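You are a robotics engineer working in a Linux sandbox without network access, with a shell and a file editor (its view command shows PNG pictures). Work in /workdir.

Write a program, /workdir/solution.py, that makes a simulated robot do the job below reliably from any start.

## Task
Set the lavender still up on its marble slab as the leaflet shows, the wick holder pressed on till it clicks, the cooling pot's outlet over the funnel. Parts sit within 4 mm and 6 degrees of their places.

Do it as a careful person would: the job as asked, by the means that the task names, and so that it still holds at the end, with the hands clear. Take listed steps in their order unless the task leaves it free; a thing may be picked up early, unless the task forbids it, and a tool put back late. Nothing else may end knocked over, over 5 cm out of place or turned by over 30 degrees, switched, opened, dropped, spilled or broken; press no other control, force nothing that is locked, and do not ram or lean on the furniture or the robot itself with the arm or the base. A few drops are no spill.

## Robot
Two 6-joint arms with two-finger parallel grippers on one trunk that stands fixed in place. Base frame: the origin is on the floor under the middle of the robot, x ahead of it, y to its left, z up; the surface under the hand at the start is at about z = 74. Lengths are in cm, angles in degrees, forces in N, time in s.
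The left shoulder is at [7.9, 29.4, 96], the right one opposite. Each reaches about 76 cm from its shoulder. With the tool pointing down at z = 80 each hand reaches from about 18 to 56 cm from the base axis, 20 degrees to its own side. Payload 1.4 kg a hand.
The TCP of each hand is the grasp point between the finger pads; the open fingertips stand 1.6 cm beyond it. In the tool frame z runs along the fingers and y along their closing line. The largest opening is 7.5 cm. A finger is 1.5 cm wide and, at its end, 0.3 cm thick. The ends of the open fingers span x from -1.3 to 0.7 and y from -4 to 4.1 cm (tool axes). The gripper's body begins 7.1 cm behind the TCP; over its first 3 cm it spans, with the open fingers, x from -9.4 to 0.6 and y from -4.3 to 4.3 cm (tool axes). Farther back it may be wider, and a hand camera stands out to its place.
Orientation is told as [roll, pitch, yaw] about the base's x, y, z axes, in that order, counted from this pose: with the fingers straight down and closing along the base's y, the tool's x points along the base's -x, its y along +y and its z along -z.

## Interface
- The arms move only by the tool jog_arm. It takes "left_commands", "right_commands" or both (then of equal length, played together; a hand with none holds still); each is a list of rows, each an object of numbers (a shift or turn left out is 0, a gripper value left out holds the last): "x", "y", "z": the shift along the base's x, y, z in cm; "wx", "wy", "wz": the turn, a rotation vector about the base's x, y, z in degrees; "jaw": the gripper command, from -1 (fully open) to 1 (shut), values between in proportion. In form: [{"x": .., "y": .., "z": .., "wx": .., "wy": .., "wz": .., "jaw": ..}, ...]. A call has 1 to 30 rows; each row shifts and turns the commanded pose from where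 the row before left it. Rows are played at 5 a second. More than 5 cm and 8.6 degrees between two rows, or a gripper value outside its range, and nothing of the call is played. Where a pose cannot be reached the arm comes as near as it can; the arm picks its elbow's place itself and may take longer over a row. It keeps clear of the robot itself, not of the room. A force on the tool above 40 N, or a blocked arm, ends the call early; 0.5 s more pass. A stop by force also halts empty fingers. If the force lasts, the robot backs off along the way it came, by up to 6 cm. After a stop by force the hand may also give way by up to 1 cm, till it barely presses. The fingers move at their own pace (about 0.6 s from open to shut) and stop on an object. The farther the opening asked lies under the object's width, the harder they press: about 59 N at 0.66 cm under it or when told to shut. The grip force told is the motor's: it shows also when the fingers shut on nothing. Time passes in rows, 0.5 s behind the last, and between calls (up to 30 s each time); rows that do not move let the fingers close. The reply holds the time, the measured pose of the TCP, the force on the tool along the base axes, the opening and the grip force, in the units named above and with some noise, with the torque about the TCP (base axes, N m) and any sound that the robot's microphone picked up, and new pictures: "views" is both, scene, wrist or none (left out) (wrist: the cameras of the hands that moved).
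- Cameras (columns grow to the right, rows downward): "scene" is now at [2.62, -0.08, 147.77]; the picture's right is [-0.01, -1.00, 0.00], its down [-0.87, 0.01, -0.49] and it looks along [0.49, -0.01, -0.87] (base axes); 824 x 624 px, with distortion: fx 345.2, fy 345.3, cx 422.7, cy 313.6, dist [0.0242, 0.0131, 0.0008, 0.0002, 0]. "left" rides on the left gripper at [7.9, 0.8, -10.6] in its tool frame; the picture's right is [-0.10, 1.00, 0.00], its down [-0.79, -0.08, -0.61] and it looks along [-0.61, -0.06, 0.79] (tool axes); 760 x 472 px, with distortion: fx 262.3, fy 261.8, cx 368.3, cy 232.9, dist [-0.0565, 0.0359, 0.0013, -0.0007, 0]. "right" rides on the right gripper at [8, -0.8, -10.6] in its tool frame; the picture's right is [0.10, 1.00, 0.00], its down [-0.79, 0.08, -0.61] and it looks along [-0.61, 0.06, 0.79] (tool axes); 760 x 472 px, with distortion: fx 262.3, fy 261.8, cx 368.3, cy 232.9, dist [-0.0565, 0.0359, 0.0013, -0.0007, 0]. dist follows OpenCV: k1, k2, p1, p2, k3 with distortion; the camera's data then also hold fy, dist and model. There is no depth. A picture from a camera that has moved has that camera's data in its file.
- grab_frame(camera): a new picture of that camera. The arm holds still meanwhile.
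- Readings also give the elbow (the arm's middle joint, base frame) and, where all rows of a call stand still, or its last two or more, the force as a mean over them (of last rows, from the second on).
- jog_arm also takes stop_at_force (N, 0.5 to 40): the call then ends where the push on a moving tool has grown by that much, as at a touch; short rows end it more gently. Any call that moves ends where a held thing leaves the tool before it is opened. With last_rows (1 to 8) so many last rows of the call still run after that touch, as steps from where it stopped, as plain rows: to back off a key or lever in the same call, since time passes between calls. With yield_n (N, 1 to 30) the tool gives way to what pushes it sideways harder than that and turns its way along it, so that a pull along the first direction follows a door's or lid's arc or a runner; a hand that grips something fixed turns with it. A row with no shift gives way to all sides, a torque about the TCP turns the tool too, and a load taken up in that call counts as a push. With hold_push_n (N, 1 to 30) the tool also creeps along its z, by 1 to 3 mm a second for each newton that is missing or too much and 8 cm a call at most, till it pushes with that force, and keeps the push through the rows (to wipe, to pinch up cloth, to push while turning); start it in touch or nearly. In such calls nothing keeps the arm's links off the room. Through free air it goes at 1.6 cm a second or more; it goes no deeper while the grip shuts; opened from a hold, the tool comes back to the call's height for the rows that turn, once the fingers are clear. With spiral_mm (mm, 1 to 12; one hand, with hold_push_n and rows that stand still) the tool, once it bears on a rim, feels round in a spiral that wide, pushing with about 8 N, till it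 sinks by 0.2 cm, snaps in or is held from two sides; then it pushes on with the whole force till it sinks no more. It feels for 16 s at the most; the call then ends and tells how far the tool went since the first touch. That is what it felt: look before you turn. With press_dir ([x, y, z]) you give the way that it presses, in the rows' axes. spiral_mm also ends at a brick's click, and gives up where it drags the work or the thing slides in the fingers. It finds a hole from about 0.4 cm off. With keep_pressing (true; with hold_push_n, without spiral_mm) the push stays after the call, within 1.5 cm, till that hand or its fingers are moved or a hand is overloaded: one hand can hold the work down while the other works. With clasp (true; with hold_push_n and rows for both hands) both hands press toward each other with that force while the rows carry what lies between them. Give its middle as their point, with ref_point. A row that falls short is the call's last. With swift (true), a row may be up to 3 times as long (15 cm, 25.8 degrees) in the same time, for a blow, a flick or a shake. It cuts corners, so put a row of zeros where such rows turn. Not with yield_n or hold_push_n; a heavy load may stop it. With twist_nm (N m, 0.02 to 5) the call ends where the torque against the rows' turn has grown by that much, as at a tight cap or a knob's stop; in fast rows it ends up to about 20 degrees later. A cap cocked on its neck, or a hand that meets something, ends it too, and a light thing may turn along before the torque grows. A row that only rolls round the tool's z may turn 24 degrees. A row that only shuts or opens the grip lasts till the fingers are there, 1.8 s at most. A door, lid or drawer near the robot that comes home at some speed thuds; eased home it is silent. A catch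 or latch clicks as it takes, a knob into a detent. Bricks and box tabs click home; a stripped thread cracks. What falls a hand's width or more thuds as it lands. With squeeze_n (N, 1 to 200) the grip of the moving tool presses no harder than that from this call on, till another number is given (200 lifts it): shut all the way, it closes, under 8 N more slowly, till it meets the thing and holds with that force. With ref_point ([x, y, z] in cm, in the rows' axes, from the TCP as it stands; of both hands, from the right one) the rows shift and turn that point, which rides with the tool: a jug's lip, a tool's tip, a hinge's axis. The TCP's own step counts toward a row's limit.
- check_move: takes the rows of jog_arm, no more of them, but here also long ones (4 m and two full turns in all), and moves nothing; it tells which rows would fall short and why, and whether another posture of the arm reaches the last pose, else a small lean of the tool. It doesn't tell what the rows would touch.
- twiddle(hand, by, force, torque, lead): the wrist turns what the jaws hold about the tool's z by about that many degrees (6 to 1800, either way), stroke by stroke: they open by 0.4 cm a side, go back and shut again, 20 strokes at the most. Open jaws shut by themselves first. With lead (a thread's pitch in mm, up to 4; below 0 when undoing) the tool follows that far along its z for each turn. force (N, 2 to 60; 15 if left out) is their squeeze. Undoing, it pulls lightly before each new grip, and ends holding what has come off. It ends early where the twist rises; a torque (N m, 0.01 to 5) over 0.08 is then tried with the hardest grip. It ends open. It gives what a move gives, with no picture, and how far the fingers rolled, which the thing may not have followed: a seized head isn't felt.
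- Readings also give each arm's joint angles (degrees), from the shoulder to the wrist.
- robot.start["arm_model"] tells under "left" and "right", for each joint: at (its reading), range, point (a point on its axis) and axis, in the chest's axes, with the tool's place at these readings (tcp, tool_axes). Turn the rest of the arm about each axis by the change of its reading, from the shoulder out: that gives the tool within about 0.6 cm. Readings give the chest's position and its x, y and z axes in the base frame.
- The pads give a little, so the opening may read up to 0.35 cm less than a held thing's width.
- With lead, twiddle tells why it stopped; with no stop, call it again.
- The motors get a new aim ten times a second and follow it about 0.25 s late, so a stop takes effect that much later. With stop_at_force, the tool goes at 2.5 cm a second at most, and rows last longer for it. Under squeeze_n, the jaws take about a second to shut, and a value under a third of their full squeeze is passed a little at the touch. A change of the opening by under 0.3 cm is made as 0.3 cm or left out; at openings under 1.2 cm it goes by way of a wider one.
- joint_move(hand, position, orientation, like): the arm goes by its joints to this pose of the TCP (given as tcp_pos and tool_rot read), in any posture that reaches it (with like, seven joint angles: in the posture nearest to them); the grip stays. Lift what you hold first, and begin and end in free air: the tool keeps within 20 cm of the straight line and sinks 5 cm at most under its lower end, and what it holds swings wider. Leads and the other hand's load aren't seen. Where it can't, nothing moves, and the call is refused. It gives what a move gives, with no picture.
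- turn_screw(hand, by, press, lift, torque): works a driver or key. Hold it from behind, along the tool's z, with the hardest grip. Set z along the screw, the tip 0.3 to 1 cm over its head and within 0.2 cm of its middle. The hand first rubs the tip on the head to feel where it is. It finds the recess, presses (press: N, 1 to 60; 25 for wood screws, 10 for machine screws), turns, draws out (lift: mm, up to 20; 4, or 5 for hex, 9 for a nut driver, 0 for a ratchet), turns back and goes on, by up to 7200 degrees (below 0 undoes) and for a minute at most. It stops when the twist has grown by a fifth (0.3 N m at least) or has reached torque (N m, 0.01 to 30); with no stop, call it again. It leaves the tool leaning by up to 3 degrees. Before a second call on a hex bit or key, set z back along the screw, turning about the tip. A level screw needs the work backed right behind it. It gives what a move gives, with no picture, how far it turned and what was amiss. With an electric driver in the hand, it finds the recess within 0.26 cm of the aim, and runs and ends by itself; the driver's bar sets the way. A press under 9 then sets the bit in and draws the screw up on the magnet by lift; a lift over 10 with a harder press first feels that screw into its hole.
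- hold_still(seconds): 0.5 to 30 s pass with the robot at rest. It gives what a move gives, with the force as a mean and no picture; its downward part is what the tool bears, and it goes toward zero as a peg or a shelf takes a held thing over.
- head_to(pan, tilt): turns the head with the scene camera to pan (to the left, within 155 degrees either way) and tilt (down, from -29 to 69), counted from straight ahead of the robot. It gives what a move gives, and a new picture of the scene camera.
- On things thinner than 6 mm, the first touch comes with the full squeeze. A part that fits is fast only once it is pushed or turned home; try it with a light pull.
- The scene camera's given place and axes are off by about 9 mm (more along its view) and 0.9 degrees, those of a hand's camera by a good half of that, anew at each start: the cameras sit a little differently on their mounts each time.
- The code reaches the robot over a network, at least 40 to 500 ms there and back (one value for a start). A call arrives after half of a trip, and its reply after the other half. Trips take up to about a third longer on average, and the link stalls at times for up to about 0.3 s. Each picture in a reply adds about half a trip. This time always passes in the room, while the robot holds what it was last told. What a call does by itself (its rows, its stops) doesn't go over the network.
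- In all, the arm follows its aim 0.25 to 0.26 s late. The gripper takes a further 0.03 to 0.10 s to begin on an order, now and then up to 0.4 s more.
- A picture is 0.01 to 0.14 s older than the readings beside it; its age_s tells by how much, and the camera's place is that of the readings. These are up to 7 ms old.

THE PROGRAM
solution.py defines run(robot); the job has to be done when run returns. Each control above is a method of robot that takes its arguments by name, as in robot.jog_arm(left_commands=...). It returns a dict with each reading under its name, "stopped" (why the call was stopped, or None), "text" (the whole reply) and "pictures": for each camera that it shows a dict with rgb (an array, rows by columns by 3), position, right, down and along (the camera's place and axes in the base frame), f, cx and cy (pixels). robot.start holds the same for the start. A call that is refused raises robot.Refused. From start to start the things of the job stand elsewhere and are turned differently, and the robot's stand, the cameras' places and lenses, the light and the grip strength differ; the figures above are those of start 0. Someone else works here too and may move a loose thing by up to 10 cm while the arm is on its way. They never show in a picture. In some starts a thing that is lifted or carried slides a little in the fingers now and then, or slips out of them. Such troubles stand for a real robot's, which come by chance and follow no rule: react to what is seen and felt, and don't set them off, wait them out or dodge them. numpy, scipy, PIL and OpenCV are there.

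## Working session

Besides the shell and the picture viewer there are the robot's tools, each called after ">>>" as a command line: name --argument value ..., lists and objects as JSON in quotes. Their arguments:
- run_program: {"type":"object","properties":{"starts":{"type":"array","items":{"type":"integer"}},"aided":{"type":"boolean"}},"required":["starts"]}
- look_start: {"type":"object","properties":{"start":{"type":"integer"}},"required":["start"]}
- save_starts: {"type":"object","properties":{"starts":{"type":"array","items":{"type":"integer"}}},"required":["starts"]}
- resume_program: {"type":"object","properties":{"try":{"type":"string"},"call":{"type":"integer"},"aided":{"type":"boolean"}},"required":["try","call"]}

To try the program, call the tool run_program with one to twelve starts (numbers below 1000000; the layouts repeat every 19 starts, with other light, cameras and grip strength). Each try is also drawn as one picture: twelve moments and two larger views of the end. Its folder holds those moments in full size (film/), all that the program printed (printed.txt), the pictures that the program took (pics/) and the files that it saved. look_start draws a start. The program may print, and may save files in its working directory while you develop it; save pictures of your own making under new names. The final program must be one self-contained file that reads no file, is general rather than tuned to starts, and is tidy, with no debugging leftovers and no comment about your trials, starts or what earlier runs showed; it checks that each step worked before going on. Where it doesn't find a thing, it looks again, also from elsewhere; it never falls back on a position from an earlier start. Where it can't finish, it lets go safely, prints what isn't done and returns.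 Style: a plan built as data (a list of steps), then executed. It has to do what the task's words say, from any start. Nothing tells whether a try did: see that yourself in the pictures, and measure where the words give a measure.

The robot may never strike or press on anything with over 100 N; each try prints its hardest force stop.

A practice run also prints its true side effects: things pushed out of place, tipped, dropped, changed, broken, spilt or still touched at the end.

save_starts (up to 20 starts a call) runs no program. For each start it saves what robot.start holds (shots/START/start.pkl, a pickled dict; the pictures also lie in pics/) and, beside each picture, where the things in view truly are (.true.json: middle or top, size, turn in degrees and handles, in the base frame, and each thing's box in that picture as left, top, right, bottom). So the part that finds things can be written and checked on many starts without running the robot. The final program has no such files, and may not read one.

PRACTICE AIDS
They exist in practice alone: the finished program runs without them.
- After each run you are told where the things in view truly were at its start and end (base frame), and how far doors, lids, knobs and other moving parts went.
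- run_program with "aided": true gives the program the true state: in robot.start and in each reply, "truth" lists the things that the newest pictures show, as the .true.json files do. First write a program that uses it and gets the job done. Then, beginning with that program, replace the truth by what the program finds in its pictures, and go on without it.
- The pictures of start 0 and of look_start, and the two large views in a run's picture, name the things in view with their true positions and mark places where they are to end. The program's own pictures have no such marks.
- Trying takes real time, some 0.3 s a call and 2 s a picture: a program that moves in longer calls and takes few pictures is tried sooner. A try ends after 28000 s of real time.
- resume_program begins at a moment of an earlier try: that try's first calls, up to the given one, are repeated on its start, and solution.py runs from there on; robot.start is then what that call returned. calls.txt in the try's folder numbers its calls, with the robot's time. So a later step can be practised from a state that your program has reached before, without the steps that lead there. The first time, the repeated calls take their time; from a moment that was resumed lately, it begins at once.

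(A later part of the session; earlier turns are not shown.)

```bash
cd /workdir/dev && wc -l src/*.py && cat src/10_geometry.py src/20_arm.py src/30_kit.py
```

```text
   304 src/10_geometry.py
   122 src/20_arm.py
   186 src/30_kit.py
   243 src/40_sight.py
    96 src/42_fit.py
   131 src/45_find.py
    82 src/47_fallen.py
   126 src/50_belief.py
   136 src/55_scene.py
   177 src/60_control.py
   100 src/70_plan.py
   179 src/72_grips.py
   410 src/80_job.py
  2292 total
"""Sets the lavender still up on its marble slab, step by step as the leaflet shows.

The head camera finds the parts by colour and outline. The hand cameras then fit the edges of
the parts' shapes; a Kalman filter turns these fits into the poses of the parts and into the
errors of the arms and cameras. Every part is gripped, carried along a checked route, lined up
with its seat by sight, set down and looked at again before the next one is begun.

Lengths are in cm. Poses are 4 x 4 matrices, joint angles are in degrees.
"""
from collections import Counter
from contextlib import suppress
from copy import deepcopy
from dataclasses import dataclass, replace
from functools import cache, cached_property
from itertools import chain, islice, product

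import cv2
import numpy as np
from numpy.lib.stride_tricks import sliding_window_view
from scipy.linalg import block_diag
from scipy.ndimage import gaussian_filter1d, map_coordinates
from scipy.optimize import linear_sum_assignment
from scipy.sparse.csgraph import dijkstra
from scipy.spatial.transform import Rotation

TABLE = 74.0
UP = np.array([0.0, 0.0, 1.0])
LEVEL = np.array([1.0, 1.0, 0.0])


class Trouble(Exception):
    """An action did not work; the step may be tried again."""


# ------------------------------------------------------------------------------ rigid motions

def norm(v):
    return np.sqrt(np.sum(np.square(v), axis=-1))


def unit(v):
    return v / (norm(v)[..., None] + 1e-12)


def skew(v):
    return np.array([[0, -v[2], v[1]], [v[2], 0, -v[0]], [-v[1], v[0], 0]], float)


def rotation(vector):
    return cv2.Rodrigues(np.asarray(vector, float))[0]


def rotation_vector(matrix):
    return Rotation.from_matrix(matrix).as_rotvec()


def pose(at=(0, 0, 0), axes=np.eye(3)):
    at = np.asarray(at, float)
    result = np.zeros(np.broadcast_shapes(at.shape[:-1], axes.shape[:-2]) + (4, 4))
    result[..., :3, :3], result[..., :3, 3], result[..., 3, 3] = axes, at, 1
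    return result


def about(axis, degrees):
    """Rotation matrices about one axis, for one angle or many."""
    angle, k = np.radians(degrees)[..., None, None], skew(axis)
    return np.eye(3) + np.sin(angle) * k + (1 - np.cos(angle)) * (k @ k)


def standing(at, yaw=0.0):
    return pose(at, about(UP, yaw))


def raised(frames, height):
    result = frames + np.zeros(np.shape(height) + (4, 4))
    result[..., 2, 3] += height
    return result


def apply(frame, points):
    return points @ np.swapaxes(frame[..., :3, :3], -1, -2) + frame[..., None, :3, 3]


def local(frame, points):
    return (points - frame[:3, 3]) @ frame[:3, :3]


def nudged(frame, motion):
    """The frame shifted by motion[:3] and turned by motion[3:] about its own origin."""
    return pose(frame[:3, 3] + motion[:3], rotation(motion[3:]) @ frame[:3, :3])


def motion_between(start, end):
    return np.r_[end[:3, 3] - start[:3, 3], rotation_vector(end[:3, :3] @ start[:3, :3].T)]


def carried(lever):
    """Maps the small motion of a point of a rigid body to that of a point a lever further."""
    result = np.eye(6)
    result[:3, 3:] = -skew(lever)
    return result


def spreads(shift, turn):
    """A covariance from deviations in cm and degrees, each given for all three axes or for each."""
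    return np.diag(np.r_[np.broadcast_to(shift, 3), np.radians(np.broadcast_to(turn, 3))] ** 2)


def heading(vector):
    return np.degrees(np.arctan2(vector[..., 1], vector[..., 0]))


def lean(frame):
    return np.degrees(np.arccos(np.clip(frame[..., 2, 2], -1, 1)))


def is_fallen(frame):
    return lean(frame) > 10


def wrapped(angle, period=360.0):
    return (angle + period / 2) % period - period / 2


# ------------------------------------------------------------------------------------- shapes

AT_FOOT = 0.3
GRAZING = 0.7


class Lathe:
    """A body of revolution. Its profile runs anticlockwise through (r, z) or (r, z, weight).

    The weight tells how well the crease at that corner shows in pictures; unless it is given,
    only sharp corners show. Outlines always show, but shadows blur them at the foot.
    """
    CELL, BORDER = 0.1, 11.0

    def __init__(self, paint, profile, frame=np.eye(4), clarity=1.0):
        self.paint, self.frame, self.clarity = paint, frame, clarity
        self.rz = np.array([corner[:2] for corner in profile], float)
        self.run = np.diff(self.rz, axis=0)
        self.normal = unit(self.run[:, ::-1] * [1, -1])
        around = np.vstack([self.normal[-1], self.normal, self.normal[0]])
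        sharp = np.sum(around[:-1] * around[1:], axis=1) < 0.5
        self.crease = np.array([c[2] if len(c) > 2 else s for c, s in zip(profile, sharp)], float)
        self.floor = self.rz[:, 1].min() - self.BORDER
        self.field = None

    def edges(self, eye, gap):
        """Points, directions and weights of the creases and outlines that face the eye."""
        reach, azimuth = np.hypot(eye[0], eye[1]), np.arctan2(eye[1], eye[0])
        level = np.sum(self.normal * (self.rz[:-1] - [0, eye[2]]), axis=1)
        rows = [np.zeros((0, 7))]
        for i, (r, z) in enumerate(self.rz[:-1]):
            if r > 0 and self.crease[i] >= 0:
                count = max(12, int(2 * np.pi * r / gap))
                a = (np.arange(count) + 0.5) * 2 * np.pi / count
                before, after = (self.normal[j, 0] * reach * np.cos(a) > level[j] for j in (i - 1, i))
                weight = ((before ^ after) + (before & after) * self.crease[i]) * (1 if z else AT_FOOT)
                cos, sin = np.cos(a + azimuth), np.sin(a + azimuth)
                rows.append(np.c_[r * cos, r * sin, z + 0 * a, -sin, cos, 0 * a, weight])
            if abs(level[i]) < self.normal[i, 0] * reach:
                count = max(1, round(norm(self.run[i]) / gap))
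                rs, zs = (self.rz[i] + (np.arange(count)[:, None] + 0.5) / count * self.run[i]).T
                dr, dz = unit(self.run[i])
                for a in azimuth + np.array([1, -1]) * np.arccos(level[i] / (self.normal[i, 0] * reach)):
                    tail = np.tile([dr * np.cos(a), dr * np.sin(a), dz, GRAZING], (count, 1))
                    rows.append(np.c_[rs * np.cos(a), rs * np.sin(a), zs, tail])
        return np.vstack(rows)

    def hides(self, points, eye):
        ray, length = unit(eye - points), norm(eye - points)[:, None]
        rise = np.where(abs(self.run[:, 1]) < 1e-4, 1e-4, self.run[:, 1])
        slope = self.run[:, 0] / rise
        r0, r1 = self.rz[:-1, 0] + slope * (points[:, 2:] - self.rz[:-1, 1]), slope * ray[:, 2:]
        a = np.sum(ray[:, :2] ** 2, axis=1)[:, None] - r1 * r1 + 1e-12
        b = np.sum(points[:, :2] * ray[:, :2], axis=1)[:, None] - r0 * r1
        square = b * b - a * (np.sum(points[:, :2] ** 2, axis=1)[:, None] - r0 * r0)
        hit = np.zeros(len(points), bool)
        for sign in (1, -1):
            t = (sign * np.sqrt(np.maximum(square, 0)) - b) / a
            share = (points[:, 2:] + t * ray[:, 2:] - self.rz[:-1, 1]) / rise
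            hit |= ((square > 1e-7) & (t > 0.06) & (t < length) & (share >= 0) & (share <= 1)).any(1)
        return hit

    def distance(self, points):
        if self.field is None:
            corners = (self.rz - [0, self.floor]) / self.CELL
            inside = np.zeros(np.ceil(corners.max(0) + self.BORDER / self.CELL).astype(int)[::-1], np.uint8)
            cv2.fillPoly(inside, [np.round(corners * 16).astype(np.int32)], 1, shift=4)
            self.field = self.CELL * (cv2.distanceTransform(1 - inside, cv2.DIST_L2, 0)
                                      - cv2.distanceTransform(inside, cv2.DIST_L2, 0))
        cells = np.array([points[:, 2] - self.floor, norm(points[:, :2])]) / self.CELL
        return map_coordinates(self.field, cells, order=1, mode="nearest")

    def skin(self, gap):
        """Points spread over the surface."""
        rows = []
        for corner, run in zip(self.rz, self.run):
            count = int(norm(run) / gap) + 1
            for r, z in corner + (np.arange(count)[:, None] + 0.5) / count * run:
                a = np.linspace(0, 2 * np.pi, int(2 * np.pi * r / gap) + 3, endpoint=False) + 7 * z
                rows.append(np.c_[r * np.cos(a), r * np.sin(a), z + 0 * a])
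        return np.vstack(rows)


def rod(paint, start, end, radius, clarity=1.0):
    run = np.subtract(end, start, dtype=float)
    axis = np.cross(UP, run)
    frame = pose(start, rotation(unit(axis + [1e-9, 0, 0]) * np.arctan2(norm(axis), run[2])))
    return Lathe(paint, [(0, 0), (radius, 0, -1), (radius, norm(run), -1), (0, norm(run))], frame, clarity)


def tube(paint, bends, radius, clarity=1.0):
    return [rod(paint, (a[0], 0, a[1]), (b[0], 0, b[1]), radius, clarity) for a, b in zip(bends, bends[1:])]


def ring(paint, inner, outer, low, high, x=0.0, crease=1.0, clarity=1.0):
    corners = [(inner, low), (outer, low), (outer, high), (inner, high), (inner, low)]
    return Lathe(paint, [(r, z, crease) for r, z in corners], pose((x, 0, 0)), clarity)


class Block:
    """A box between two corners."""

    def __init__(self, paint, low, high, frame=np.eye(4), crease=1.0, clarity=1.0):
        self.paint, self.frame, self.crease, self.clarity = paint, frame, crease, clarity
        self.low, self.high = np.array(low, float), np.array(high, float)

    def edges(self, eye, gap):
        rows = []
        faces = ((self.low, eye < self.low), (self.high, eye > self.high))
        for axis, (first, first_shows), (second, second_shows) in product(range(3), faces, faces):
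            start, direction = self.low.copy(), np.eye(3)[axis]
            start[axis - 1], start[axis - 2] = first[axis - 1], second[axis - 2]
            length = (self.high - self.low)[axis]
            count = int(length / gap) + 1
            points = start + (np.arange(count)[:, None] + 0.5) / count * length * direction
            weight = (0, 1, self.crease)[int(first_shows[axis - 1]) + int(second_shows[axis - 2])]
            rows.append(np.c_[points, np.tile(np.r_[direction, weight * (1 if start[2] else AT_FOOT)], (count, 1))])
        return np.vstack(rows)

    def hides(self, points, eye):
        ray = eye - points + 1e-9
        a, b = (self.low + 0.02 - points) / ray, (self.high - 0.02 - points) / ray
        enter, leave = np.minimum(a, b).max(1), np.maximum(a, b).min(1)
        return (enter < leave) & (leave > 0) & (enter < 1)

    def distance(self, points):
        beyond = np.maximum(self.low - points, points - self.high)
        return norm(np.maximum(beyond, 0)) + np.minimum(beyond.max(1), 0)

    def skin(self, gap):
        ticks = [np.linspace(a, b, int((b - a) / gap) + 2) for a, b in zip(self.low, self.high)]
        points = np.array(list(product(*ticks)))
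        return points[self.distance(points) > -1e-6]


class Part:
    """A rigid thing made of shapes, with the ways in which it may be gripped.

    Its origin lies under its upright axis. Turning it about that axis by `period` degrees
    changes nothing; 0 stands for a round part. It is found by its `paint` around the point
    `mark`, and it goes into its seat by its `feet`. Its `tip` is the point that shows its yaw.
    Its `weight` is in N. On its side it `lies` at a tilt, spun either way about its own axis.
    The more `gloss` it has, the less its size in a picture tells about its distance.
    """

    def __init__(self, paint, shapes, grips=(), weight=0.0, period=0, feet=((0, 0, 0),), mark=None, tip=None,
                 lies=(90, 0), gloss=1.0):
        self.paint, self.shapes, self.grips, self.weight, self.period = paint, shapes, grips, weight, period
        self.feet, self.tip, self.gloss = np.array(feet, float), tip, gloss
        self.lying = sorted({(lies[0], side * lies[1]) for side in (1, -1)})
        self.skin = np.vstack([apply(shape.frame, shape.skin(1.5)) for shape in shapes])
        self.height = self.skin[:, 2].max()
        self.middle = (self.skin.min(0) + self.skin.max(0)) / 2
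        self.radius = norm(self.skin - self.middle).max()
        self.mark = self.middle if mark is None else np.array(mark, float)

    @cache
    def resting(self, tilt=0, spin=0):
        """Its pose on a level top at the origin, with its mark right above that."""
        axes = about((0, 1, 0), tilt) @ about(UP, spin)
        lowest = min(apply(pose(axes=axes) @ shape.frame, shape.skin(0.15))[:, 2].min() for shape in self.shapes) if tilt else 0
        return pose(np.r_[-(axes @ self.mark)[:2], -lowest], axes)

    def edges(self, eye, gap):
        rows = []
        for shape in self.shapes:
            found = shape.edges(local(shape.frame, eye), gap)
            rows.append(np.c_[apply(shape.frame, found[:, :3]), found[:, 3:6] @ shape.frame[:3, :3].T,
                              found[:, 6] * shape.clarity])
        rows = np.vstack(rows)
        rows = rows[rows[:, 6] > 0.01]
        return rows[~self.hides(rows[:, :3], eye)]

    def hides(self, points, eye):
        return np.any([s.hides(local(s.frame, points), local(s.frame, eye)) for s in self.shapes], axis=0)

    def distance(self, points):
        return np.min([s.distance(local(s.frame, points)) for s in self.shapes], axis=0)


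# ---------------------------------------------------------------------------------- arm model

SIDES = {"left": 1, "right": -1}
JOINT_LOW = np.array([-143, -83, 25, -84, 8, -113])
JOINT_HIGH = np.array([168, 113, 165, 84, 172, 113])
STRAIGHT_AHEAD = np.array([0, 0, 90, 0, 90, 0])
POINTING_DOWN = np.diag([-1.0, 1.0, -1.0])
WIDEST = 7.5
PAD = np.array([-0.2, 0, 0.9])
FINGERTIP = np.array([(0.7, 0, 1.85), (-0.55, 0, 1.85)])
MOUNTS = {"left": pose((7.95, 0.78, -10.59), rotation((-0.4964, -0.5471, 1.6018))),
          "right": pose((7.97, -0.76, -10.58), rotation((-0.5333, -0.4837, 1.4157)))}
# One finger's outline as its camera sees it: x, y outward from the pad, z in the tool frame.
FINGER = np.array([(-4.8, 0.02, -4.2), (-1.6, 0, 0.47), (-0.52, 0, 1.58), (0.48, 0, 1.56),
                   (0.57, 0.21, 1.49), (0.6, 0.68, -1.24), (0.58, 1.89, -4.07)])


def aim(azimuth, pitch):
    """Tool axes with a level closing line, leaning by pitch from straight down toward azimuth."""
    return about(UP, azimuth) @ about((0, -1, 0), pitch) @ POINTING_DOWN


def drawn_back(tools, distance, axial):
    """Tool poses drawn back along the fingers, or else straight up."""
    return tools @ pose(-np.multiply.outer(distance, UP)) if axial else raised(tools, distance)


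def finger_spheres():
    rows = []
    for z in (1.65, 1.05, 0.3, -0.5, -1.4, -2.4, -3.5, -4.7, -6.0):
        radius = np.interp(z, (-6.0, -4.1, -1.3, 1.5), (1.5, 1.05, 0.42, 0.17))
        front, back = 0.7 - radius, np.interp(z, (-6.5, 0.4, 1.6), (-8.3, -1.5, -0.4)) + radius
        count = int((front - back) / max(0.6, 1.5 * radius)) + 2
        rows += [(x, radius, z, radius) for x in np.linspace(front, back, count)]
    return np.array(rows)


class Linkage:
    """The nominal kinematics of one arm, and spheres that fill its links."""

    def __init__(self, hand):
        self.side = side = SIDES[hand]
        self.base = np.array([6, 30 * side, 96.0])
        self.pivots = self.base + [(0, 0, 0), (2, 0, 0), (2, 0, 26.4), (26.5, 0, 32.4), (33.9, 0, 32.4), (33.9, 0, 32.4)]
        self.axes = np.array([(0, 0, -side), (0, 1, 0), (0, 1, 0), (0, 1, 0), (0, 0, side), (-side, 0, 0)], float)
        self.tip = pose(self.base + (50.53, 0, 28), np.array([[0, 0, 1], [0, 1, 0], [-1, 0, 0.0]]))
        self.limbs = [(1, [(2, 0, z, 5) for z in (8, 14, 20)] + [(2, 0, 26.4, 6.5)]),
                      (2, [(x, 0, 32.4, 4.2) for x in (4, 9, 14, 18, 22, 26.5)]),
                      (3, [(33.9, 0, 39.4, 4.7), (30, 0, 36, 3)]),
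                      (4, [(33.9, 0, 32.4, 4.0)])]
        camera = apply(MOUNTS[hand], np.array(list(product((-0.5, 0.5), (-0.5, 0.5), (-1.55, -0.55)))))
        stalk = np.linspace(camera.mean(0), (-2, 0, -13.5), 8)[1:]
        body = [(x, y, -8.4, 1.9) for x in (-1, -4.4, -7.8) for y in (-2.9, 0, 2.9)]
        self.hand = np.array(body + [(-4.4, 0, -11, 3.4), (-4.4, 0, -13.8, 3.4)]
                             + [(*point, 0.62) for point in np.vstack([camera, stalk])])
        self.finger = finger_spheres()
        self.limb_count = sum(len(rows) for _, rows in self.limbs)

    def frames(self, joints):
        """How each link has moved from the straight-ahead posture."""
        result, frame = [], np.eye(4)
        for pivot, axis, angle in zip(self.pivots, self.axes, np.moveaxis(joints - STRAIGHT_AHEAD, -1, 0)):
            turn = about(axis, angle)
            frame = frame @ pose(pivot - turn @ pivot, turn)
            result.append(frame)
        return result

    def tool(self, joints):
        return self.frames(joints)[-1] @ self.tip

    def jacobian(self, joints, point):
        """The motion of a point that rides with the tool, for each degree of each joint."""
        frames = np.array(self.frames(joints))
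        axes = np.einsum("jab,jb->ja", frames[:, :3, :3], self.axes)
        pivots = apply(frames, self.pivots[:, None])[:, 0]
        return np.radians(np.c_[np.cross(axes, point - pivots), axes].T)

    def weight_moments(self, joints):
        """The torque of the arm's own weight on each joint, in N m."""
        frames = self.frames(joints)
        links = ((1, (2, 0, 13), 14), (2, (14, 0, 30), 10), (3, (32, 0, 35), 4.5), (4, (34, 0, 32), 4), (5, (42, 0, 31.5), 7))
        return sum(-weight / 100 * np.degrees(self.jacobian(joints, apply(frames[k], self.base + at)[0])[2])
                   * (np.arange(6) <= k) for k, at, weight in links)

    def solve(self, tools):
        """The joint angles for tool poses; NaN where they are out of reach."""
        x, z = tools[..., :3, 0], tools[..., :3, 2]
        wrist = tools[..., :3, 3] - 16.63 * z - 4.4 * x - self.base
        azimuth = heading(wrist)
        axes = about(UP, -azimuth) @ tools[..., :3, :3]
        swing = np.degrees(np.arcsin(np.clip(axes[..., 1, 2], -1, 1)))
        dip = np.arctan2(-axes[..., 2, 2], axes[..., 0, 2])
        rest = about(UP, -swing) @ about((0, 1, 0), -np.degrees(dip)) @ axes
        roll = np.degrees(np.arctan2(rest[..., 1, 0], -rest[..., 2, 0]))
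        out, up = norm(wrist[..., :2]) - 2 - 7.4 * np.cos(dip), wrist[..., 2] + 7.4 * np.sin(dip)
        upper, lower = 26.4, np.hypot(24.5, 6)
        cosine = (out ** 2 + up ** 2 - upper ** 2 - lower ** 2) / (2 * upper * lower)
        bend = np.arccos(np.where(abs(cosine) <= 1, cosine, np.nan))
        shoulder = np.degrees(np.arctan2(out, up) - np.arctan2(lower * np.sin(bend), upper + lower * np.cos(bend)))
        elbow = np.degrees(bend + np.arctan2(6, 24.5))
        return np.stack([-self.side * azimuth, shoulder, elbow, np.degrees(dip) - shoulder - elbow + 90,
                         90 + self.side * swing, -self.side * roll], axis=-1)

    def spheres(self, joints, opening, load=np.zeros((0, 3))):
        """Centres and radii: first the fingers, then a load given in the tool frame, hand, arm."""
        frames = self.frames(joints)
        finger = self.finger + [0, opening / 2, 0, 0]
        riding = np.vstack([finger, finger * [1, -1, 1, 1], np.c_[load, np.zeros(len(load))], self.hand])
        groups = [(frames[-1] @ self.tip, riding)]
        groups += [(frames[link], np.array(rows) + np.r_[self.base, 0]) for link, rows in self.limbs]
        return (np.concatenate([apply(frame, rows[:, :3]) for frame, rows in groups], axis=-2),
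                np.concatenate([rows[:, 3] for _, rows in groups]))


def joint_room(joints):
    """Degrees left to the nearest joint limit; negative where a pose is out of reach."""
    return np.nan_to_num(np.minimum(joints - JOINT_LOW, JOINT_HIGH - joints).min(-1), nan=-1)


LINKAGES = {hand: Linkage(hand) for hand in SIDES}




# ------------------------------------------------------------------------------------ the kit

AZIMUTHS = np.arange(0, 360, 5.0)
PITCHES = np.r_[-180:16:15, 25, 35, 42, 47, 50, 52, 54, 56, 58, 59.5, 61, 65, 70, 75:180:15]


@dataclass(frozen=True)
class Grip:
    """A grip across an upright band: its width, and how far down the fingertips reach.

    A pinch on a wall lies `beside` the part's axis by the wall's radius. A `meagre` grip
    catches only the top of the band with the pads' ends; it serves where no other can be reached.
    The fingers lean against the part's axis within the range of `pitches`.
    """
    width: float
    tips: float
    beside: float = 0.0
    squeeze: float = 60.0
    pitches: tuple = (-30, 75)
    meagre: bool = False

    @property
    def opening(self):
        return min(self.width + 2.0, WIDEST)

    @cached_property
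    def tools(self):
        """Tool poses in the part's frame, a row for each pitch and a column for each azimuth."""
        axes = aim(*np.meshgrid(AZIMUTHS, PITCHES[PITCHES == PITCHES.clip(*self.pitches)]))
        pad = PAD + (0, 0, 0.35 * self.meagre)
        height = self.tips + np.maximum((axes[..., 2, :] @ (pad - FINGERTIP).T).max(-1), 1.7 - pad[2])
        return pose(height[..., None] * UP + axes @ ((0, self.beside, 0) - pad), axes)

    @cached_property
    def anyhow(self):
        """The forms of this grip that serve for a part that does not stand."""
        pitches = (-50, 50) if self.beside else (-180, 180)
        return [replace(self, pitches=pitches, meagre=meagre) for meagre in {self.meagre, not self.beside}]


def wall_grips(width, tips, radius):
    return [Grip(width, tips, side * radius, pitches=(-30, 50)) for side in (1, -1)]


KIT = {
    "slab": Part("white", [
        Block("white", (-15.49, -6.78, 0), (15.49, 6.78, 1.33), crease=0.6),
        ring("brass", 2.42, 3.58, 1.33, 2, x=-9.3, crease=0.6, clarity=2),
        ring("brass", 3.0, 3.21, 1.33, 2, x=4.21, crease=0.6, clarity=2),
        ring("brass", 2.32, 2.5, 1.33, 2, x=11.44, crease=0.6, clarity=2),
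    ], period=360),
    "burner": Part("brass", [
        Lathe("brass", [(0, 0), (2.03, 0), (2.2, 0.18), (2.2, 2.07, 1), (1.76, 2.4), (0.6, 2.4, 0.5),
                        (0.6, 3.08), (0.48, 3.2, 0.4), (0, 3.2)]),
    ], [Grip(4.4, 1.0), Grip(4.4, 1.3, meagre=True)], weight=0.7),
    "wick holder": Part("grey", [
        Lathe("steel", [(0, 0), (1.05, 0), (1.05, 1.3), (0, 1.3)]),
        ring("grey", 0, 1.05, 1.28, 1.3, clarity=0),
        Lathe("white", [(0, 1.3), (0.33, 1.3, 0.3), (0.33, 1.9), (0, 1.9)]),
    ], [Grip(2.1, 0.2), Grip(2.1, 0.55, meagre=True)], weight=0.1),
    "trivet": Part("black", [
        *(ring("black", 3.85, 4.25, low, low + 0.97, crease=0.15) for low in (0, 4.83)),
        *(Block("black", (3.88, -0.68, 0.97), (4.17, 0.68, 4.83), standing((0, 0, 0), yaw), crease=0)
          for yaw in (45, 135, 225, 315)),
    ], wall_grips(0.5, 4.1, 4.03), weight=1.5, period=90),
    "boiler": Part("copper", [
        Lathe("copper", [(0, 0), (3.6, 0), (3.6, 0.72, 0), (4.45, 0.72, 0), (4.94, 1.98), (4.94, 3.13),
                         (4.21, 4.59), (2.9, 5.58, 1), (2.9, 7.4), (2.65, 7.4, 1), (2.56, 7.1),
                         (2.56, 0.7, 0), (0, 0.7)]),
    ], [Grip(5.85, 5.8)], weight=2.3, lies=(115, 0)),
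    "column": Part("copper", [
        Lathe("copper", [(1.87, 0, 0), (2.31, 0), (2.31, 1.2, 0), (2.88, 1.2), (2.88, 5.72), (2.64, 5.72, 1),
                         (2.56, 5.4), (2.56, 1.45, 0), (1.87, 1.45, 0), (1.87, 0, 0)]),
    ], [Grip(5.8, 3.4)], weight=0.7),
    "sieve": Part("purple", [
        Lathe("steel", [(0, 0), (2.4, 0), (2.4, 2.8), (0.3, 2.8, 0), (0.3, 4.6, 0), (0.65, 4.6), (0.65, 6), (0, 6)]),
        ring("purple", 0.4, 2.1, 2.8, 2.9, clarity=0),
    ], [Grip(1.3, 4.4)], weight=0.4),
    "dome": Part("copper", [
        Lathe("copper", [(0, 0), (2.3, 0), (2.3, 1, 0), (2.88, 1, 0), (3.39, 1.84), (3.39, 2.79),
                         (2.53, 3.91), (1.14, 4.98, 1), (1.14, 6.6), (0.83, 6.6, 0.3), (0.69, 6.4, 1),
                         (0.69, 5, 0), (0, 5)]),
    ], [Grip(2.32, 5.1)], weight=1.0, lies=(121, 0)),
    "flask": Part("blue", [
        Lathe("blue", [(0, 0), (1.9, 0), (2.1, 0.24), (2.1, 2.37, 0.7), (0.91, 3.46, 0.3), (0.93, 5), (0.7, 5, 0.5),
                       (0.59, 4.83), (0.59, 3, 0), (0, 3)]),
    ], [Grip(2.0, 3.55, squeeze=22)], weight=0.5, gloss=3),
    "funnel": Part("white", [
        Lathe("white", [(0, 0), (0.4, 0), (0.54, 0.22), (0.54, 0.9), (1.8, 2.1, 1), (1.8, 2.92),
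                        (1.48, 2.92), (1.48, 2.13, 0.5), (0.15, 1.1), (0, 1.1)]),
    ], [Grip(3.6, 1.4, squeeze=22), Grip(3.6, 2.0, squeeze=22, meagre=True)], weight=0.1, lies=(56, 0)),
    "pedestal": Part("walnut", [
        Lathe("walnut", [(0, 0), (2.66, 0), (2.79, 0.18), (2.79, 0.93, 0.7), (1.57, 2.16, 0.3), (1.57, 4.39),
                         (2.79, 5.59, 1), (2.79, 7), (2.23, 7, 0.3), (2.07, 6.8, 0.7), (2.07, 6.41, 0.5), (0, 6.41)]),
    ], [Grip(5.6, 5.1)], weight=0.95),
    "pot": Part("copper", [
        Lathe("copper", [(0, 0), (1.9, 0), (1.9, 0.6, 0), (3.42, 0.6), (3.42, 7.2), (3.53, 7.53), (3.2, 7.53, 1),
                         (3.13, 7.2), (3.13, 0.9, 0), (0, 0.9)]),
        *tube("brass", [(3.3, 1.96), (6.9, 1.74), (7.2, 1.45), (7.2, 1)], 0.28, clarity=2.5),
    ], wall_grips(0.45, 5.4, 3.27), weight=1.3, period=360, mark=(0, 0, 3.8), tip=(6, 0, 2.2), lies=(89, 64)),
    "coil": Part("copper", [
        Lathe("brass", [(0, 0), (3, 0), (3, 0.28, 0.5), (0, 0.28)]),
        ring("copper", 1.6, 2.45, 0.28, 6.2, clarity=0),
        rod("brass", (0, 0, 6.2), (0, 0, 8.42), 0.48),
        Lathe("brass", [(0, 8.42), (1.14, 8.42), (1.14, 10.5), (0.83, 10.5, 0.3), (0.69, 10.3, 1),
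                        (0.69, 9, 0), (0, 9)]),
    ], [Grip(2.3, 8.35)], weight=1.1, lies=(96, 0)),
    "pipe": Part("copper", [
        Lathe("brass", [(0, 4.7), (0.45, 4.7), (0.57, 4.9), (0.57, 5.88, 0), (1.03, 5.88, 0.3), (1.03, 6.26),
                        (0.77, 6.26, 0), (0.77, 9.48), (0.48, 9.48, 0.5), (0.48, 8.2, 0), (0, 8.2)]),
        Lathe("brass", [(0, 0), (0.45, 0), (0.57, 0.2), (0.57, 1.18, 0), (1.03, 1.18, 0.3), (1.03, 1.7), (0, 1.7)],
              pose((13.52, 0, 0))),
        *tube("copper", [(0.3, 7.16), (4.54, 7.87), (10.32, 6.19), (13.08, 4.68), (13.54, 3.8), (13.52, 1.7)], 0.55),
    ], [Grip(1.6, 6.7), Grip(1.6, 7.95)], weight=1.0, period=360, feet=[(0, 0, 4.7), (13.52, 0, 0)], tip=(14.2, 0, 3),
        lies=(98, 86), mark=(6.75, 0, 7.2)),
    "thermometer": Part("white", [
        Lathe("steel", [(0, 0), (0.16, 0), (0.27, 0.2), (0.27, 1.2, 0), (1.49, 1.2), (1.48, 2.3), (0, 2.3)]),
        ring("white", 0, 1.4, 2.29, 2.31, clarity=0),
    ], [Grip(3.05, 0.7, squeeze=22), Grip(3.05, 1.45, squeeze=22, meagre=True)], weight=0.25, lies=(42, 0)),
    "pipe rest": Part("wood", [
        Block("wood", (-2.25, -7.02, 0), (15.78, 2.0, 1.76), crease=0.5),
        Lathe("wood", [(0, 1.76), (1.27, 1.76, 0), (1.27, 6.48), (0, 6.48)]),
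    ], period=360, mark=(6.75, -2.5, 1.76)),
    "leaflet": Part("white", [
        Block("white", (-21, 0, 0.1), (21, 0.3, 30.6), pose(axes=about((1, 0, 0), -29.0))),
        Block("card", (-17, 10, 0), (17, 19.3, 14), clarity=0),
    ], period=360, mark=(0, 3, 5)),
}


@dataclass(frozen=True)
class Step:
    """Puts a part on its seat, a point in the frame of what it stands on, `depth` deep in it.

    On its way down it has to come `over` things of that height. A part with a second foot
    has that `also` in another part. `turn` is its yaw against the slab, the pipe rest or, on
    the bare table, the robot. The play in a wide seat is used to keep the stack `plumb` over
    that point of the slab. A `snug` part binds in its seat as long as it is held; it is let go
    as soon as its foot is in, and slides home. On the bare table a part may also `lie`.
    """
    part: str
    onto: str
    seat: tuple
    depth: float
    over: float = 0.0
    clicks: bool = False
    also: str = ""
    turn: float = 0.0
    plumb: tuple = ()
    snug: bool = False
    lie: tuple = ()

    @property
    def approach(self):
        """The height above the seat from which the part goes straight down."""
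        return max(self.depth, self.over) + 2.0

    @property
    def entered(self):
        """The height above the seat under which the part is surely in, and may be let go."""
        if not self.onto:
            return 0.8
        return self.depth - 0.08 if self.snug else np.clip(0.45 * self.depth, 0.3, 0.6)


FIRE_RING, COOLER_RING, FLASK_RING = (-9.3, 0, 1.36), (4.21, 0, 1.36), (11.44, 0, 1.36)
PLAN = [
    Step("burner", "slab", FIRE_RING, 0.64),
    Step("wick holder", "burner", (0, 0, 2.4), 0.8, clicks=True),
    Step("trivet", "slab", FIRE_RING, 0.64, over=4.3),
    Step("boiler", "trivet", (0, 0, 5.06), 0.74, plumb=FIRE_RING),
    Step("column", "boiler", (0, 0, 6.17), 1.2, plumb=FIRE_RING),
    Step("sieve", "column", (0, 0, 1.48), 4.25),
    Step("dome", "column", (0, 0, 4.72), 1.0, over=2.8, plumb=FIRE_RING),
    Step("flask", "slab", FLASK_RING, 0.64),
    Step("funnel", "flask", (0, 0, 3.82), 1.18, snug=True),
    Step("pedestal", "slab", COOLER_RING, 0.64),
    Step("pot", "pedestal", (0, 0, 6.41), 0.6, plumb=COOLER_RING),
    Step("coil", "pot", (0, 0, 0.92), 6.6, plumb=COOLER_RING),
    Step("pipe", "dome", (0, 0, 0.7), 1.2, also="coil"),
    Step("thermometer", "pipe", (0, 0, 8.33), 1.15),
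]
PIPE_AT_REST = Step("pipe", "pipe rest", (0, 0, 0.6), 1.2)
PIPE_TURNS = (0, 20, -40, 40, -60, 60, -90, 90, 120, -120)
```

```bash
cd /workdir/dev && cat src/70_plan.py src/72_grips.py
```

```text
# ----------------------------------------------------------------------------------- planning

FAR = 4.0
TRAVEL_GAP = 2.6
PACE = np.array([0.2, 0.2, 0.16, 0.13, 0.13, 0.13])
TRUNK = Part("black", [Block("black", (-12, -42, 70), (13, 42, 91)), Block("black", (-6, -7, 91), (7, 7, 155))])
PARKED = {hand: LINKAGES[hand].solve(pose((25, 48 * side, 100), aim(40.0 * side, 0.0))) for hand, side in SIDES.items()}
OTHER = {"left": "right", "right": "left"}


class Room:
    """What one arm has to keep clear of, with the opening and the load that it has."""

    def __init__(self, scene, hand, things, opening, load=np.zeros((0, 3)), other_posture=None):
        self.linkage, self.things, self.opening, self.load = LINKAGES[hand], things, opening, load
        self.bias = scene.bias(hand, scene.postures[hand][0])
        other = LINKAGES[OTHER[hand]]
        centres, radii = other.spheres(PARKED[OTHER[hand]] if other_posture is None else other_posture, WIDEST)
        self.other_arm = [(centre, radius + 2) for centre, radius in zip(centres, radii) if radius > 3]

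    def gaps(self, joints):
        """The spheres' centres at these readings, and how far each is from touching anything."""
        centres, radii = self.linkage.spheres(joints + self.bias, self.opening, self.load)
        points, size = centres.reshape(-1, 3), np.tile(radii, len(joints))
        gap = np.minimum(points[:, 2] - TABLE - size, FAR)
        for part, frame in self.things:
            near = norm(points - apply(frame, part.middle)) < part.radius + size + FAR
            if near.any():
                gap[near] = np.minimum(gap[near], part.distance(local(frame, points[near])) - size[near])
        for centre, radius in self.other_arm:
            gap = np.minimum(gap, norm(points - centre) - radius - size)
        gap = gap.reshape(centres.shape[:2])
        count = len(radii) - self.linkage.limb_count
        hand = centres[:, :count]
        own = [TRUNK.distance(hand.reshape(-1, 3)).reshape(-1, count)]
        own += [norm(hand - centres[:, k, None]) - radii[k] + 1 for k in range(count, count + 8)]
        gap[:, :count] = np.minimum(gap[:, :count], np.min(own, axis=0) - radii[:count])
        return centres, gap

    def awkwardness(self, tools, lifts, care=1.0, axial=False):
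        """How ill the arm is placed at tool poses and drawn back from them; infinite where it can't be there."""
        spare, slant = np.inf, 180 - lean(tools)
        for along_fingers in (False, True)[:1 + axial]:
            joints = self.linkage.solve(drawn_back(tools[..., None, :, :], np.array(lifts), along_fingers)) - self.bias
            spare = np.minimum(spare, joint_room(joints).min(-1))
        bend = joints[..., 2].min(-1) - JOINT_LOW[2]
        cost = 3 * np.exp(-abs(spare) / 9) + 4 * np.exp(-abs(bend) / 14) + 0.5 * (slant / 50) ** 2
        cost = np.where((spare > 2.5 * care) & (slant < 92), cost, np.inf)
        within = np.isfinite(cost)
        if within.any():
            gaps = self.gaps(joints[within].reshape(-1, 6))[1].reshape(within.sum(), len(lifts), -1).min(1)
            fingers, rest = np.split(gaps, [2 * len(self.linkage.finger)], axis=1)
            rest = rest.min(1)
            blocked = (fingers.min(1) < 0.08 * care) | (rest < 0.4 * care)
            cramped = 0.1 * np.exp(-abs(fingers) / 0.4).sum(1) + 5 * np.exp(-abs(rest) / 1.1) + 5 * np.exp(-abs(rest) / 0.3)
            cost[within] += np.where(blocked, np.inf, cramped)
        return cost

    def route(self, start, goal, random):
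        """Waypoints from one posture to another by a lazily checked road map, and a safe speed."""
        ends = np.array([start, goal])
        end_centres, end_gaps = self.gaps(ends)

        def clear(postures):
            centres, gap = self.gaps(postures)
            away = norm(centres[:, None] - end_centres)
            return (gap >= np.minimum((end_gaps - 0.25 + 0.1 * margin * away).min(1), margin)).all(1)

        def passable(a, b):
            return clear(np.linspace(a, b, int(abs(b - a) @ PACE * 2) + 3)[1:-1]).all()

        margin = TRAVEL_GAP
        if passable(start, goal):
            return ends, 1.0
        lifts = self.linkage.solve(raised(self.linkage.tool(ends)[:, None], np.array([3, 6, 10, 15, 21, 28])))
        for count, spread, margin in ((50, 0.6, TRAVEL_GAP), (160, 1.0, 1.9), (300, 1.5, 1.2)):
            strays = start + random.uniform(-0.1, 1.1, (count, 1)) * (goal - start)
            strays += spread * random.normal((0, -12, -5, 8, 0, 0), (14, 18, 20, 22, 14, 20), (count, 6))
            nodes = np.vstack([lifts.reshape(-1, 6), strays])
            nodes = nodes[joint_room(nodes) > 2]
            nodes = np.vstack([ends, nodes[clear(nodes)]])
            cost, checked = norm((nodes[:, None] - nodes) * PACE) + 1.0, set()
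            cost[0, 1] = cost[1, 0] = np.inf
            for _ in range(120):
                length, before = dijkstra(cost, indices=0, return_predecessors=True)
                if np.isinf(length[1]):
                    break
                path = [1]
                while path[0] != 0:
                    path.insert(0, before[path[0]])
                for a, b in zip(path, path[1:]):
                    if (a, b) not in checked and not passable(nodes[a], nodes[b]):
                        cost[a, b] = cost[b, a] = np.inf
                        break
                    checked.add((a, b))
                else:
                    return nodes[path], margin / TRAVEL_GAP
        raise Trouble("no free way for the arm")


EASY, BEARABLE = 3.2, 8.0


@dataclass
class Transfer:
    """One way to take a part to a seat: the hand, its grip, and the tool's pose in the part's frame."""
    cost: float
    step: Step
    hand: str = ""
    grip: Grip = None
    tool: np.ndarray = None

    @property
    def rise(self):
        """How far the hand draws back from the part to be clear of it."""
        part = KIT[self.step.part]
        return max(part.height - self.grip.tips + 2.2, 4.5, (self.grip not in part.grips) * min(part.radius + 1, 7))

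    @property
    def lifts(self):
        """The heights above the seat at which the arm has to have room."""
        return 0, 1.5, max(self.step.approach, self.rise)


def seat(scene, step):
    """The pose that a part has when it sits in its seat."""
    if not step.onto:
        return standing(step.seat, step.turn) @ KIT[step.part].resting(*step.lie)
    at = apply(scene.frame(step.onto), np.array(step.seat))[0]
    if step.also:
        span = (apply(scene.frame(step.also), KIT[step.also].height * UP)[0] - at) * LEVEL
        return standing(at + (span - unit(span) * KIT[step.part].feet[1, 0]) / 2, heading(span))
    base = scene.frame("pipe rest" if step.onto == "pipe rest" else "slab")
    return standing(at, heading(base[:3, 0]) + step.turn)


@cache
def strangeness(part, hand, grip):
    """A cost for each tool pose of a grip: if it is meagre, and if its camera would miss the part's tip."""
    cost = np.full(grip.tools.shape[:2], 2.0 * grip.meagre)
    for index in np.ndindex(cost.shape) if part.tip else ():
        eye, tip = grip.tools[index] @ MOUNTS[hand], np.array([part.tip], float)
        right, down, along = local(eye, tip)[0]
        in_view = abs(right) < 1.2 * along and -0.78 * along < down < 0.33 * along
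        cost[index] += 1.5 * (not in_view or part.shapes[0].hides(tip, eye[:3, 3])[0])
    return cost


def best_transfer(scene, step, start):
    """The least awkward way to take a part from a pose to its seat in one go."""
    part, goal, others = KIT[step.part], seat(scene, step), scene.placed(step.part)
    turns, ways = range(0, len(AZIMUTHS), max(part.period // 5, 1)), []
    grips = [form for grip in part.grips for form in grip.anyhow] if is_fallen(start) else part.grips
    for hand, grip in product(SIDES, grips):
        way = Transfer(np.inf, step, hand, grip)
        taking = Room(scene, hand, others + [(part, start)], grip.opening)
        cost = taking.awkwardness(start @ grip.tools, (0, 1.5, way.rise), 0.3, is_fallen(start))
        if np.isfinite(cost).any():
            giving = Room(scene, hand, others + [(part, goal)], grip.opening)
            giving = giving.awkwardness(goal @ grip.tools, way.lifts, axial=bool(step.lie))
            cost += np.min([np.roll(giving, k, axis=1) for k in turns], axis=0) + strangeness(part, hand, grip)
        ways.append(replace(way, cost=cost.min(), tool=grip.tools.reshape(-1, 4, 4)[cost.argmin()]))
    return min(ways, key=lambda way: way.cost)


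def stopovers(scene, name, random, lying=False):
    """Places where a part can be put down, upright or on its side, to be gripped anew."""
    if name == "pipe" and not lying:
        stops = [replace(PIPE_AT_REST, turn=turn) for turn in PIPE_TURNS if "pipe rest" in scene.things]
    else:
        stops = [Step(name, "", (x, y, TABLE), 0.3, turn=turn, lie=lie)
                 for x, y, turn in random.uniform((33, -35, 0), (58, 35, 360), (200, 3))
                 for lie in (KIT[name].lying if lying else [()])]
    for stop in stops:
        skin = apply(seat(scene, stop), KIT[name].skin)
        if all(other.distance(local(frame, skin)).min() > 2.5 for other, frame in scene.placed(name, stop.onto)):
            yield stop


def next_transfer(scene, step, random):
    """Straight to the seat where that is easy, else to the best stopover on the way.

    A fallen part that can't well be stood up is first laid down in a handier way.
    """
    start = scene.frame(step.part)
    best = best_transfer(scene, step, start)
    lowest, upright = best.cost, list(islice(stopovers(scene, step.part, random), 10))
    for stop in chain(upright, islice(stopovers(scene, step.part, random, lying=True), 40 * is_fallen(start))):
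        if lowest < (BEARABLE if stop.lie else EASY):
            break
        leg, toll = best_transfer(scene, stop, start), 2.0 if stop.lie else 0.7
        if leg.cost + toll < lowest:
            goals = [step, *upright[:2]] if stop.lie else [step]
            cost = max(leg.cost, min(best_transfer(scene, goal, seat(scene, stop)).cost for goal in goals)) + toll
            if cost < lowest:
                best, lowest = leg, cost
    if np.isinf(lowest):
        raise Trouble(f"no arm can take the {step.part} to its place")
    return best


def lookouts(scene, spot, distance):
    """Hands and tool poses from which to look at a spot, the handiest first, with the ways to their cameras."""
    axes = aim(*np.meshgrid(np.arange(0, 360, 30.0), (0.0, 20.0, 40.0))).reshape(-1, 3, 3)
    ways = []
    for hand, (farther, toll) in product(SIDES, ((0, 0), (6, 2), (14, 4))):
        tools = pose(spot - (distance + farther) * axes[..., 2], axes)
        for cost, tool in zip(Room(scene, hand, scene.placed(), WIDEST).awkwardness(tools, (0,)), tools):
            eye = (tool @ MOUNTS[hand])[:3, 3]
            if np.isfinite(cost):
                hidden = any(part.hides(local(frame, spot[None]), local(frame, eye))[0] for part, frame in scene.placed())
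                ways.append((cost + toll + 8 * hidden, hand, tool, unit(eye - spot)))
    return [way[1:] for way in sorted(ways, key=first)]


class Landing:
    """The way of a held part down into a seat, at the yaw that suits the arm best as the part now hangs."""

    def __init__(self, arm, transfer):
        self.arm, self.scene, self.transfer, self.step = arm, arm.scene, transfer, transfer.step
        self.name, self.part = self.step.part, KIT[self.step.part]
        turns = standing((0, 0, 0), np.arange(0, 360.0, self.part.period or 5))
        tools = seat(self.scene, self.step) @ turns @ np.linalg.inv(self.scene.frames[self.name])
        room = Room(self.scene, arm.hand, self.scene.placed(self.name), transfer.grip.opening)
        costs = room.awkwardness(tools, transfer.lifts, 0.3, bool(self.step.lie))
        self.cost, self.turn, self.aside = costs.min(), turns[costs.argmin()], np.zeros(3)

    @property
    def goal(self):
        goal = seat(self.scene, self.step) @ self.turn
        if self.step.plumb:
            off = (apply(self.scene.frame("slab"), np.array(self.step.plumb))[0] - goal[:3, 3]) * LEVEL
            goal = pose(unit(off) * min(norm(off), 0.1)) @ goal
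        return pose(self.aside) @ goal

    @property
    def height(self):
        """How far the part's highest foot is above its seat."""
        return (apply(self.scene.frame(self.name), self.part.feet) - apply(self.goal, self.part.feet))[:, 2].max()

    @property
    def foot(self):
        """The middle of the part's feet in the tool frame."""
        return apply(self.scene.frames[self.name], self.part.feet).mean(0)

    def tool(self, lift):
        return raised(self.goal, lift) @ np.linalg.inv(self.scene.frames[self.name])

    def trim(self, tool, upright, tolerance, tries):
        weights = np.r_[1, 1, upright, np.array([3, 3, 3 if self.part.period else 0.5]) + np.ptp(self.part.feet[:, 0]) / 3]
        self.arm.trim(tool, self.foot, weights, tolerance, tries)

    def poise(self, aside):
        """Holds the part just over the rim, so that the shoulder alone, the steadiest joint, takes it in.

        It aims a little short, because the soft wrist lets a part that meets something slide outward.
        """
        arm = self.arm
        slopes = arm.linkage.jacobian(arm.joints, apply(arm.tool, self.foot)[0])[:3]
        yielding = slopes @ (slopes[2] / STIFFNESS)
        self.aside = aside - 0.06 * unit(yielding) * LEVEL
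        entering = arm.posture(self.tool(self.step.depth - 0.2))
        entering[1] += 0.5 / slopes[2, 1]
        self.trim(self.scene.tool(arm.hand, entering), 0.45, 0.11, 4)

    def sink(self):
        """Lowers the part, past the rim in short steps that can't force it, till it is home or stuck."""
        stuck = 0
        for _ in range(12):
            height = self.height
            if height < 0.2 or stuck == 2 or (stuck and self.step.snug and height < self.step.entered):
                break
            if height < max(self.step.depth - 0.55, 0.62):
                self.arm.glide(self.tool(max(height - 2.2, 0)), stride=0.5)
            else:
                self.trim(self.tool(height - 0.5 - 0.2 * stuck * (not self.step.snug)), 1, 0, 1)
            stuck = stuck + 1 if self.height > height - (0.25 if self.step.snug else 0.12) else 0
```

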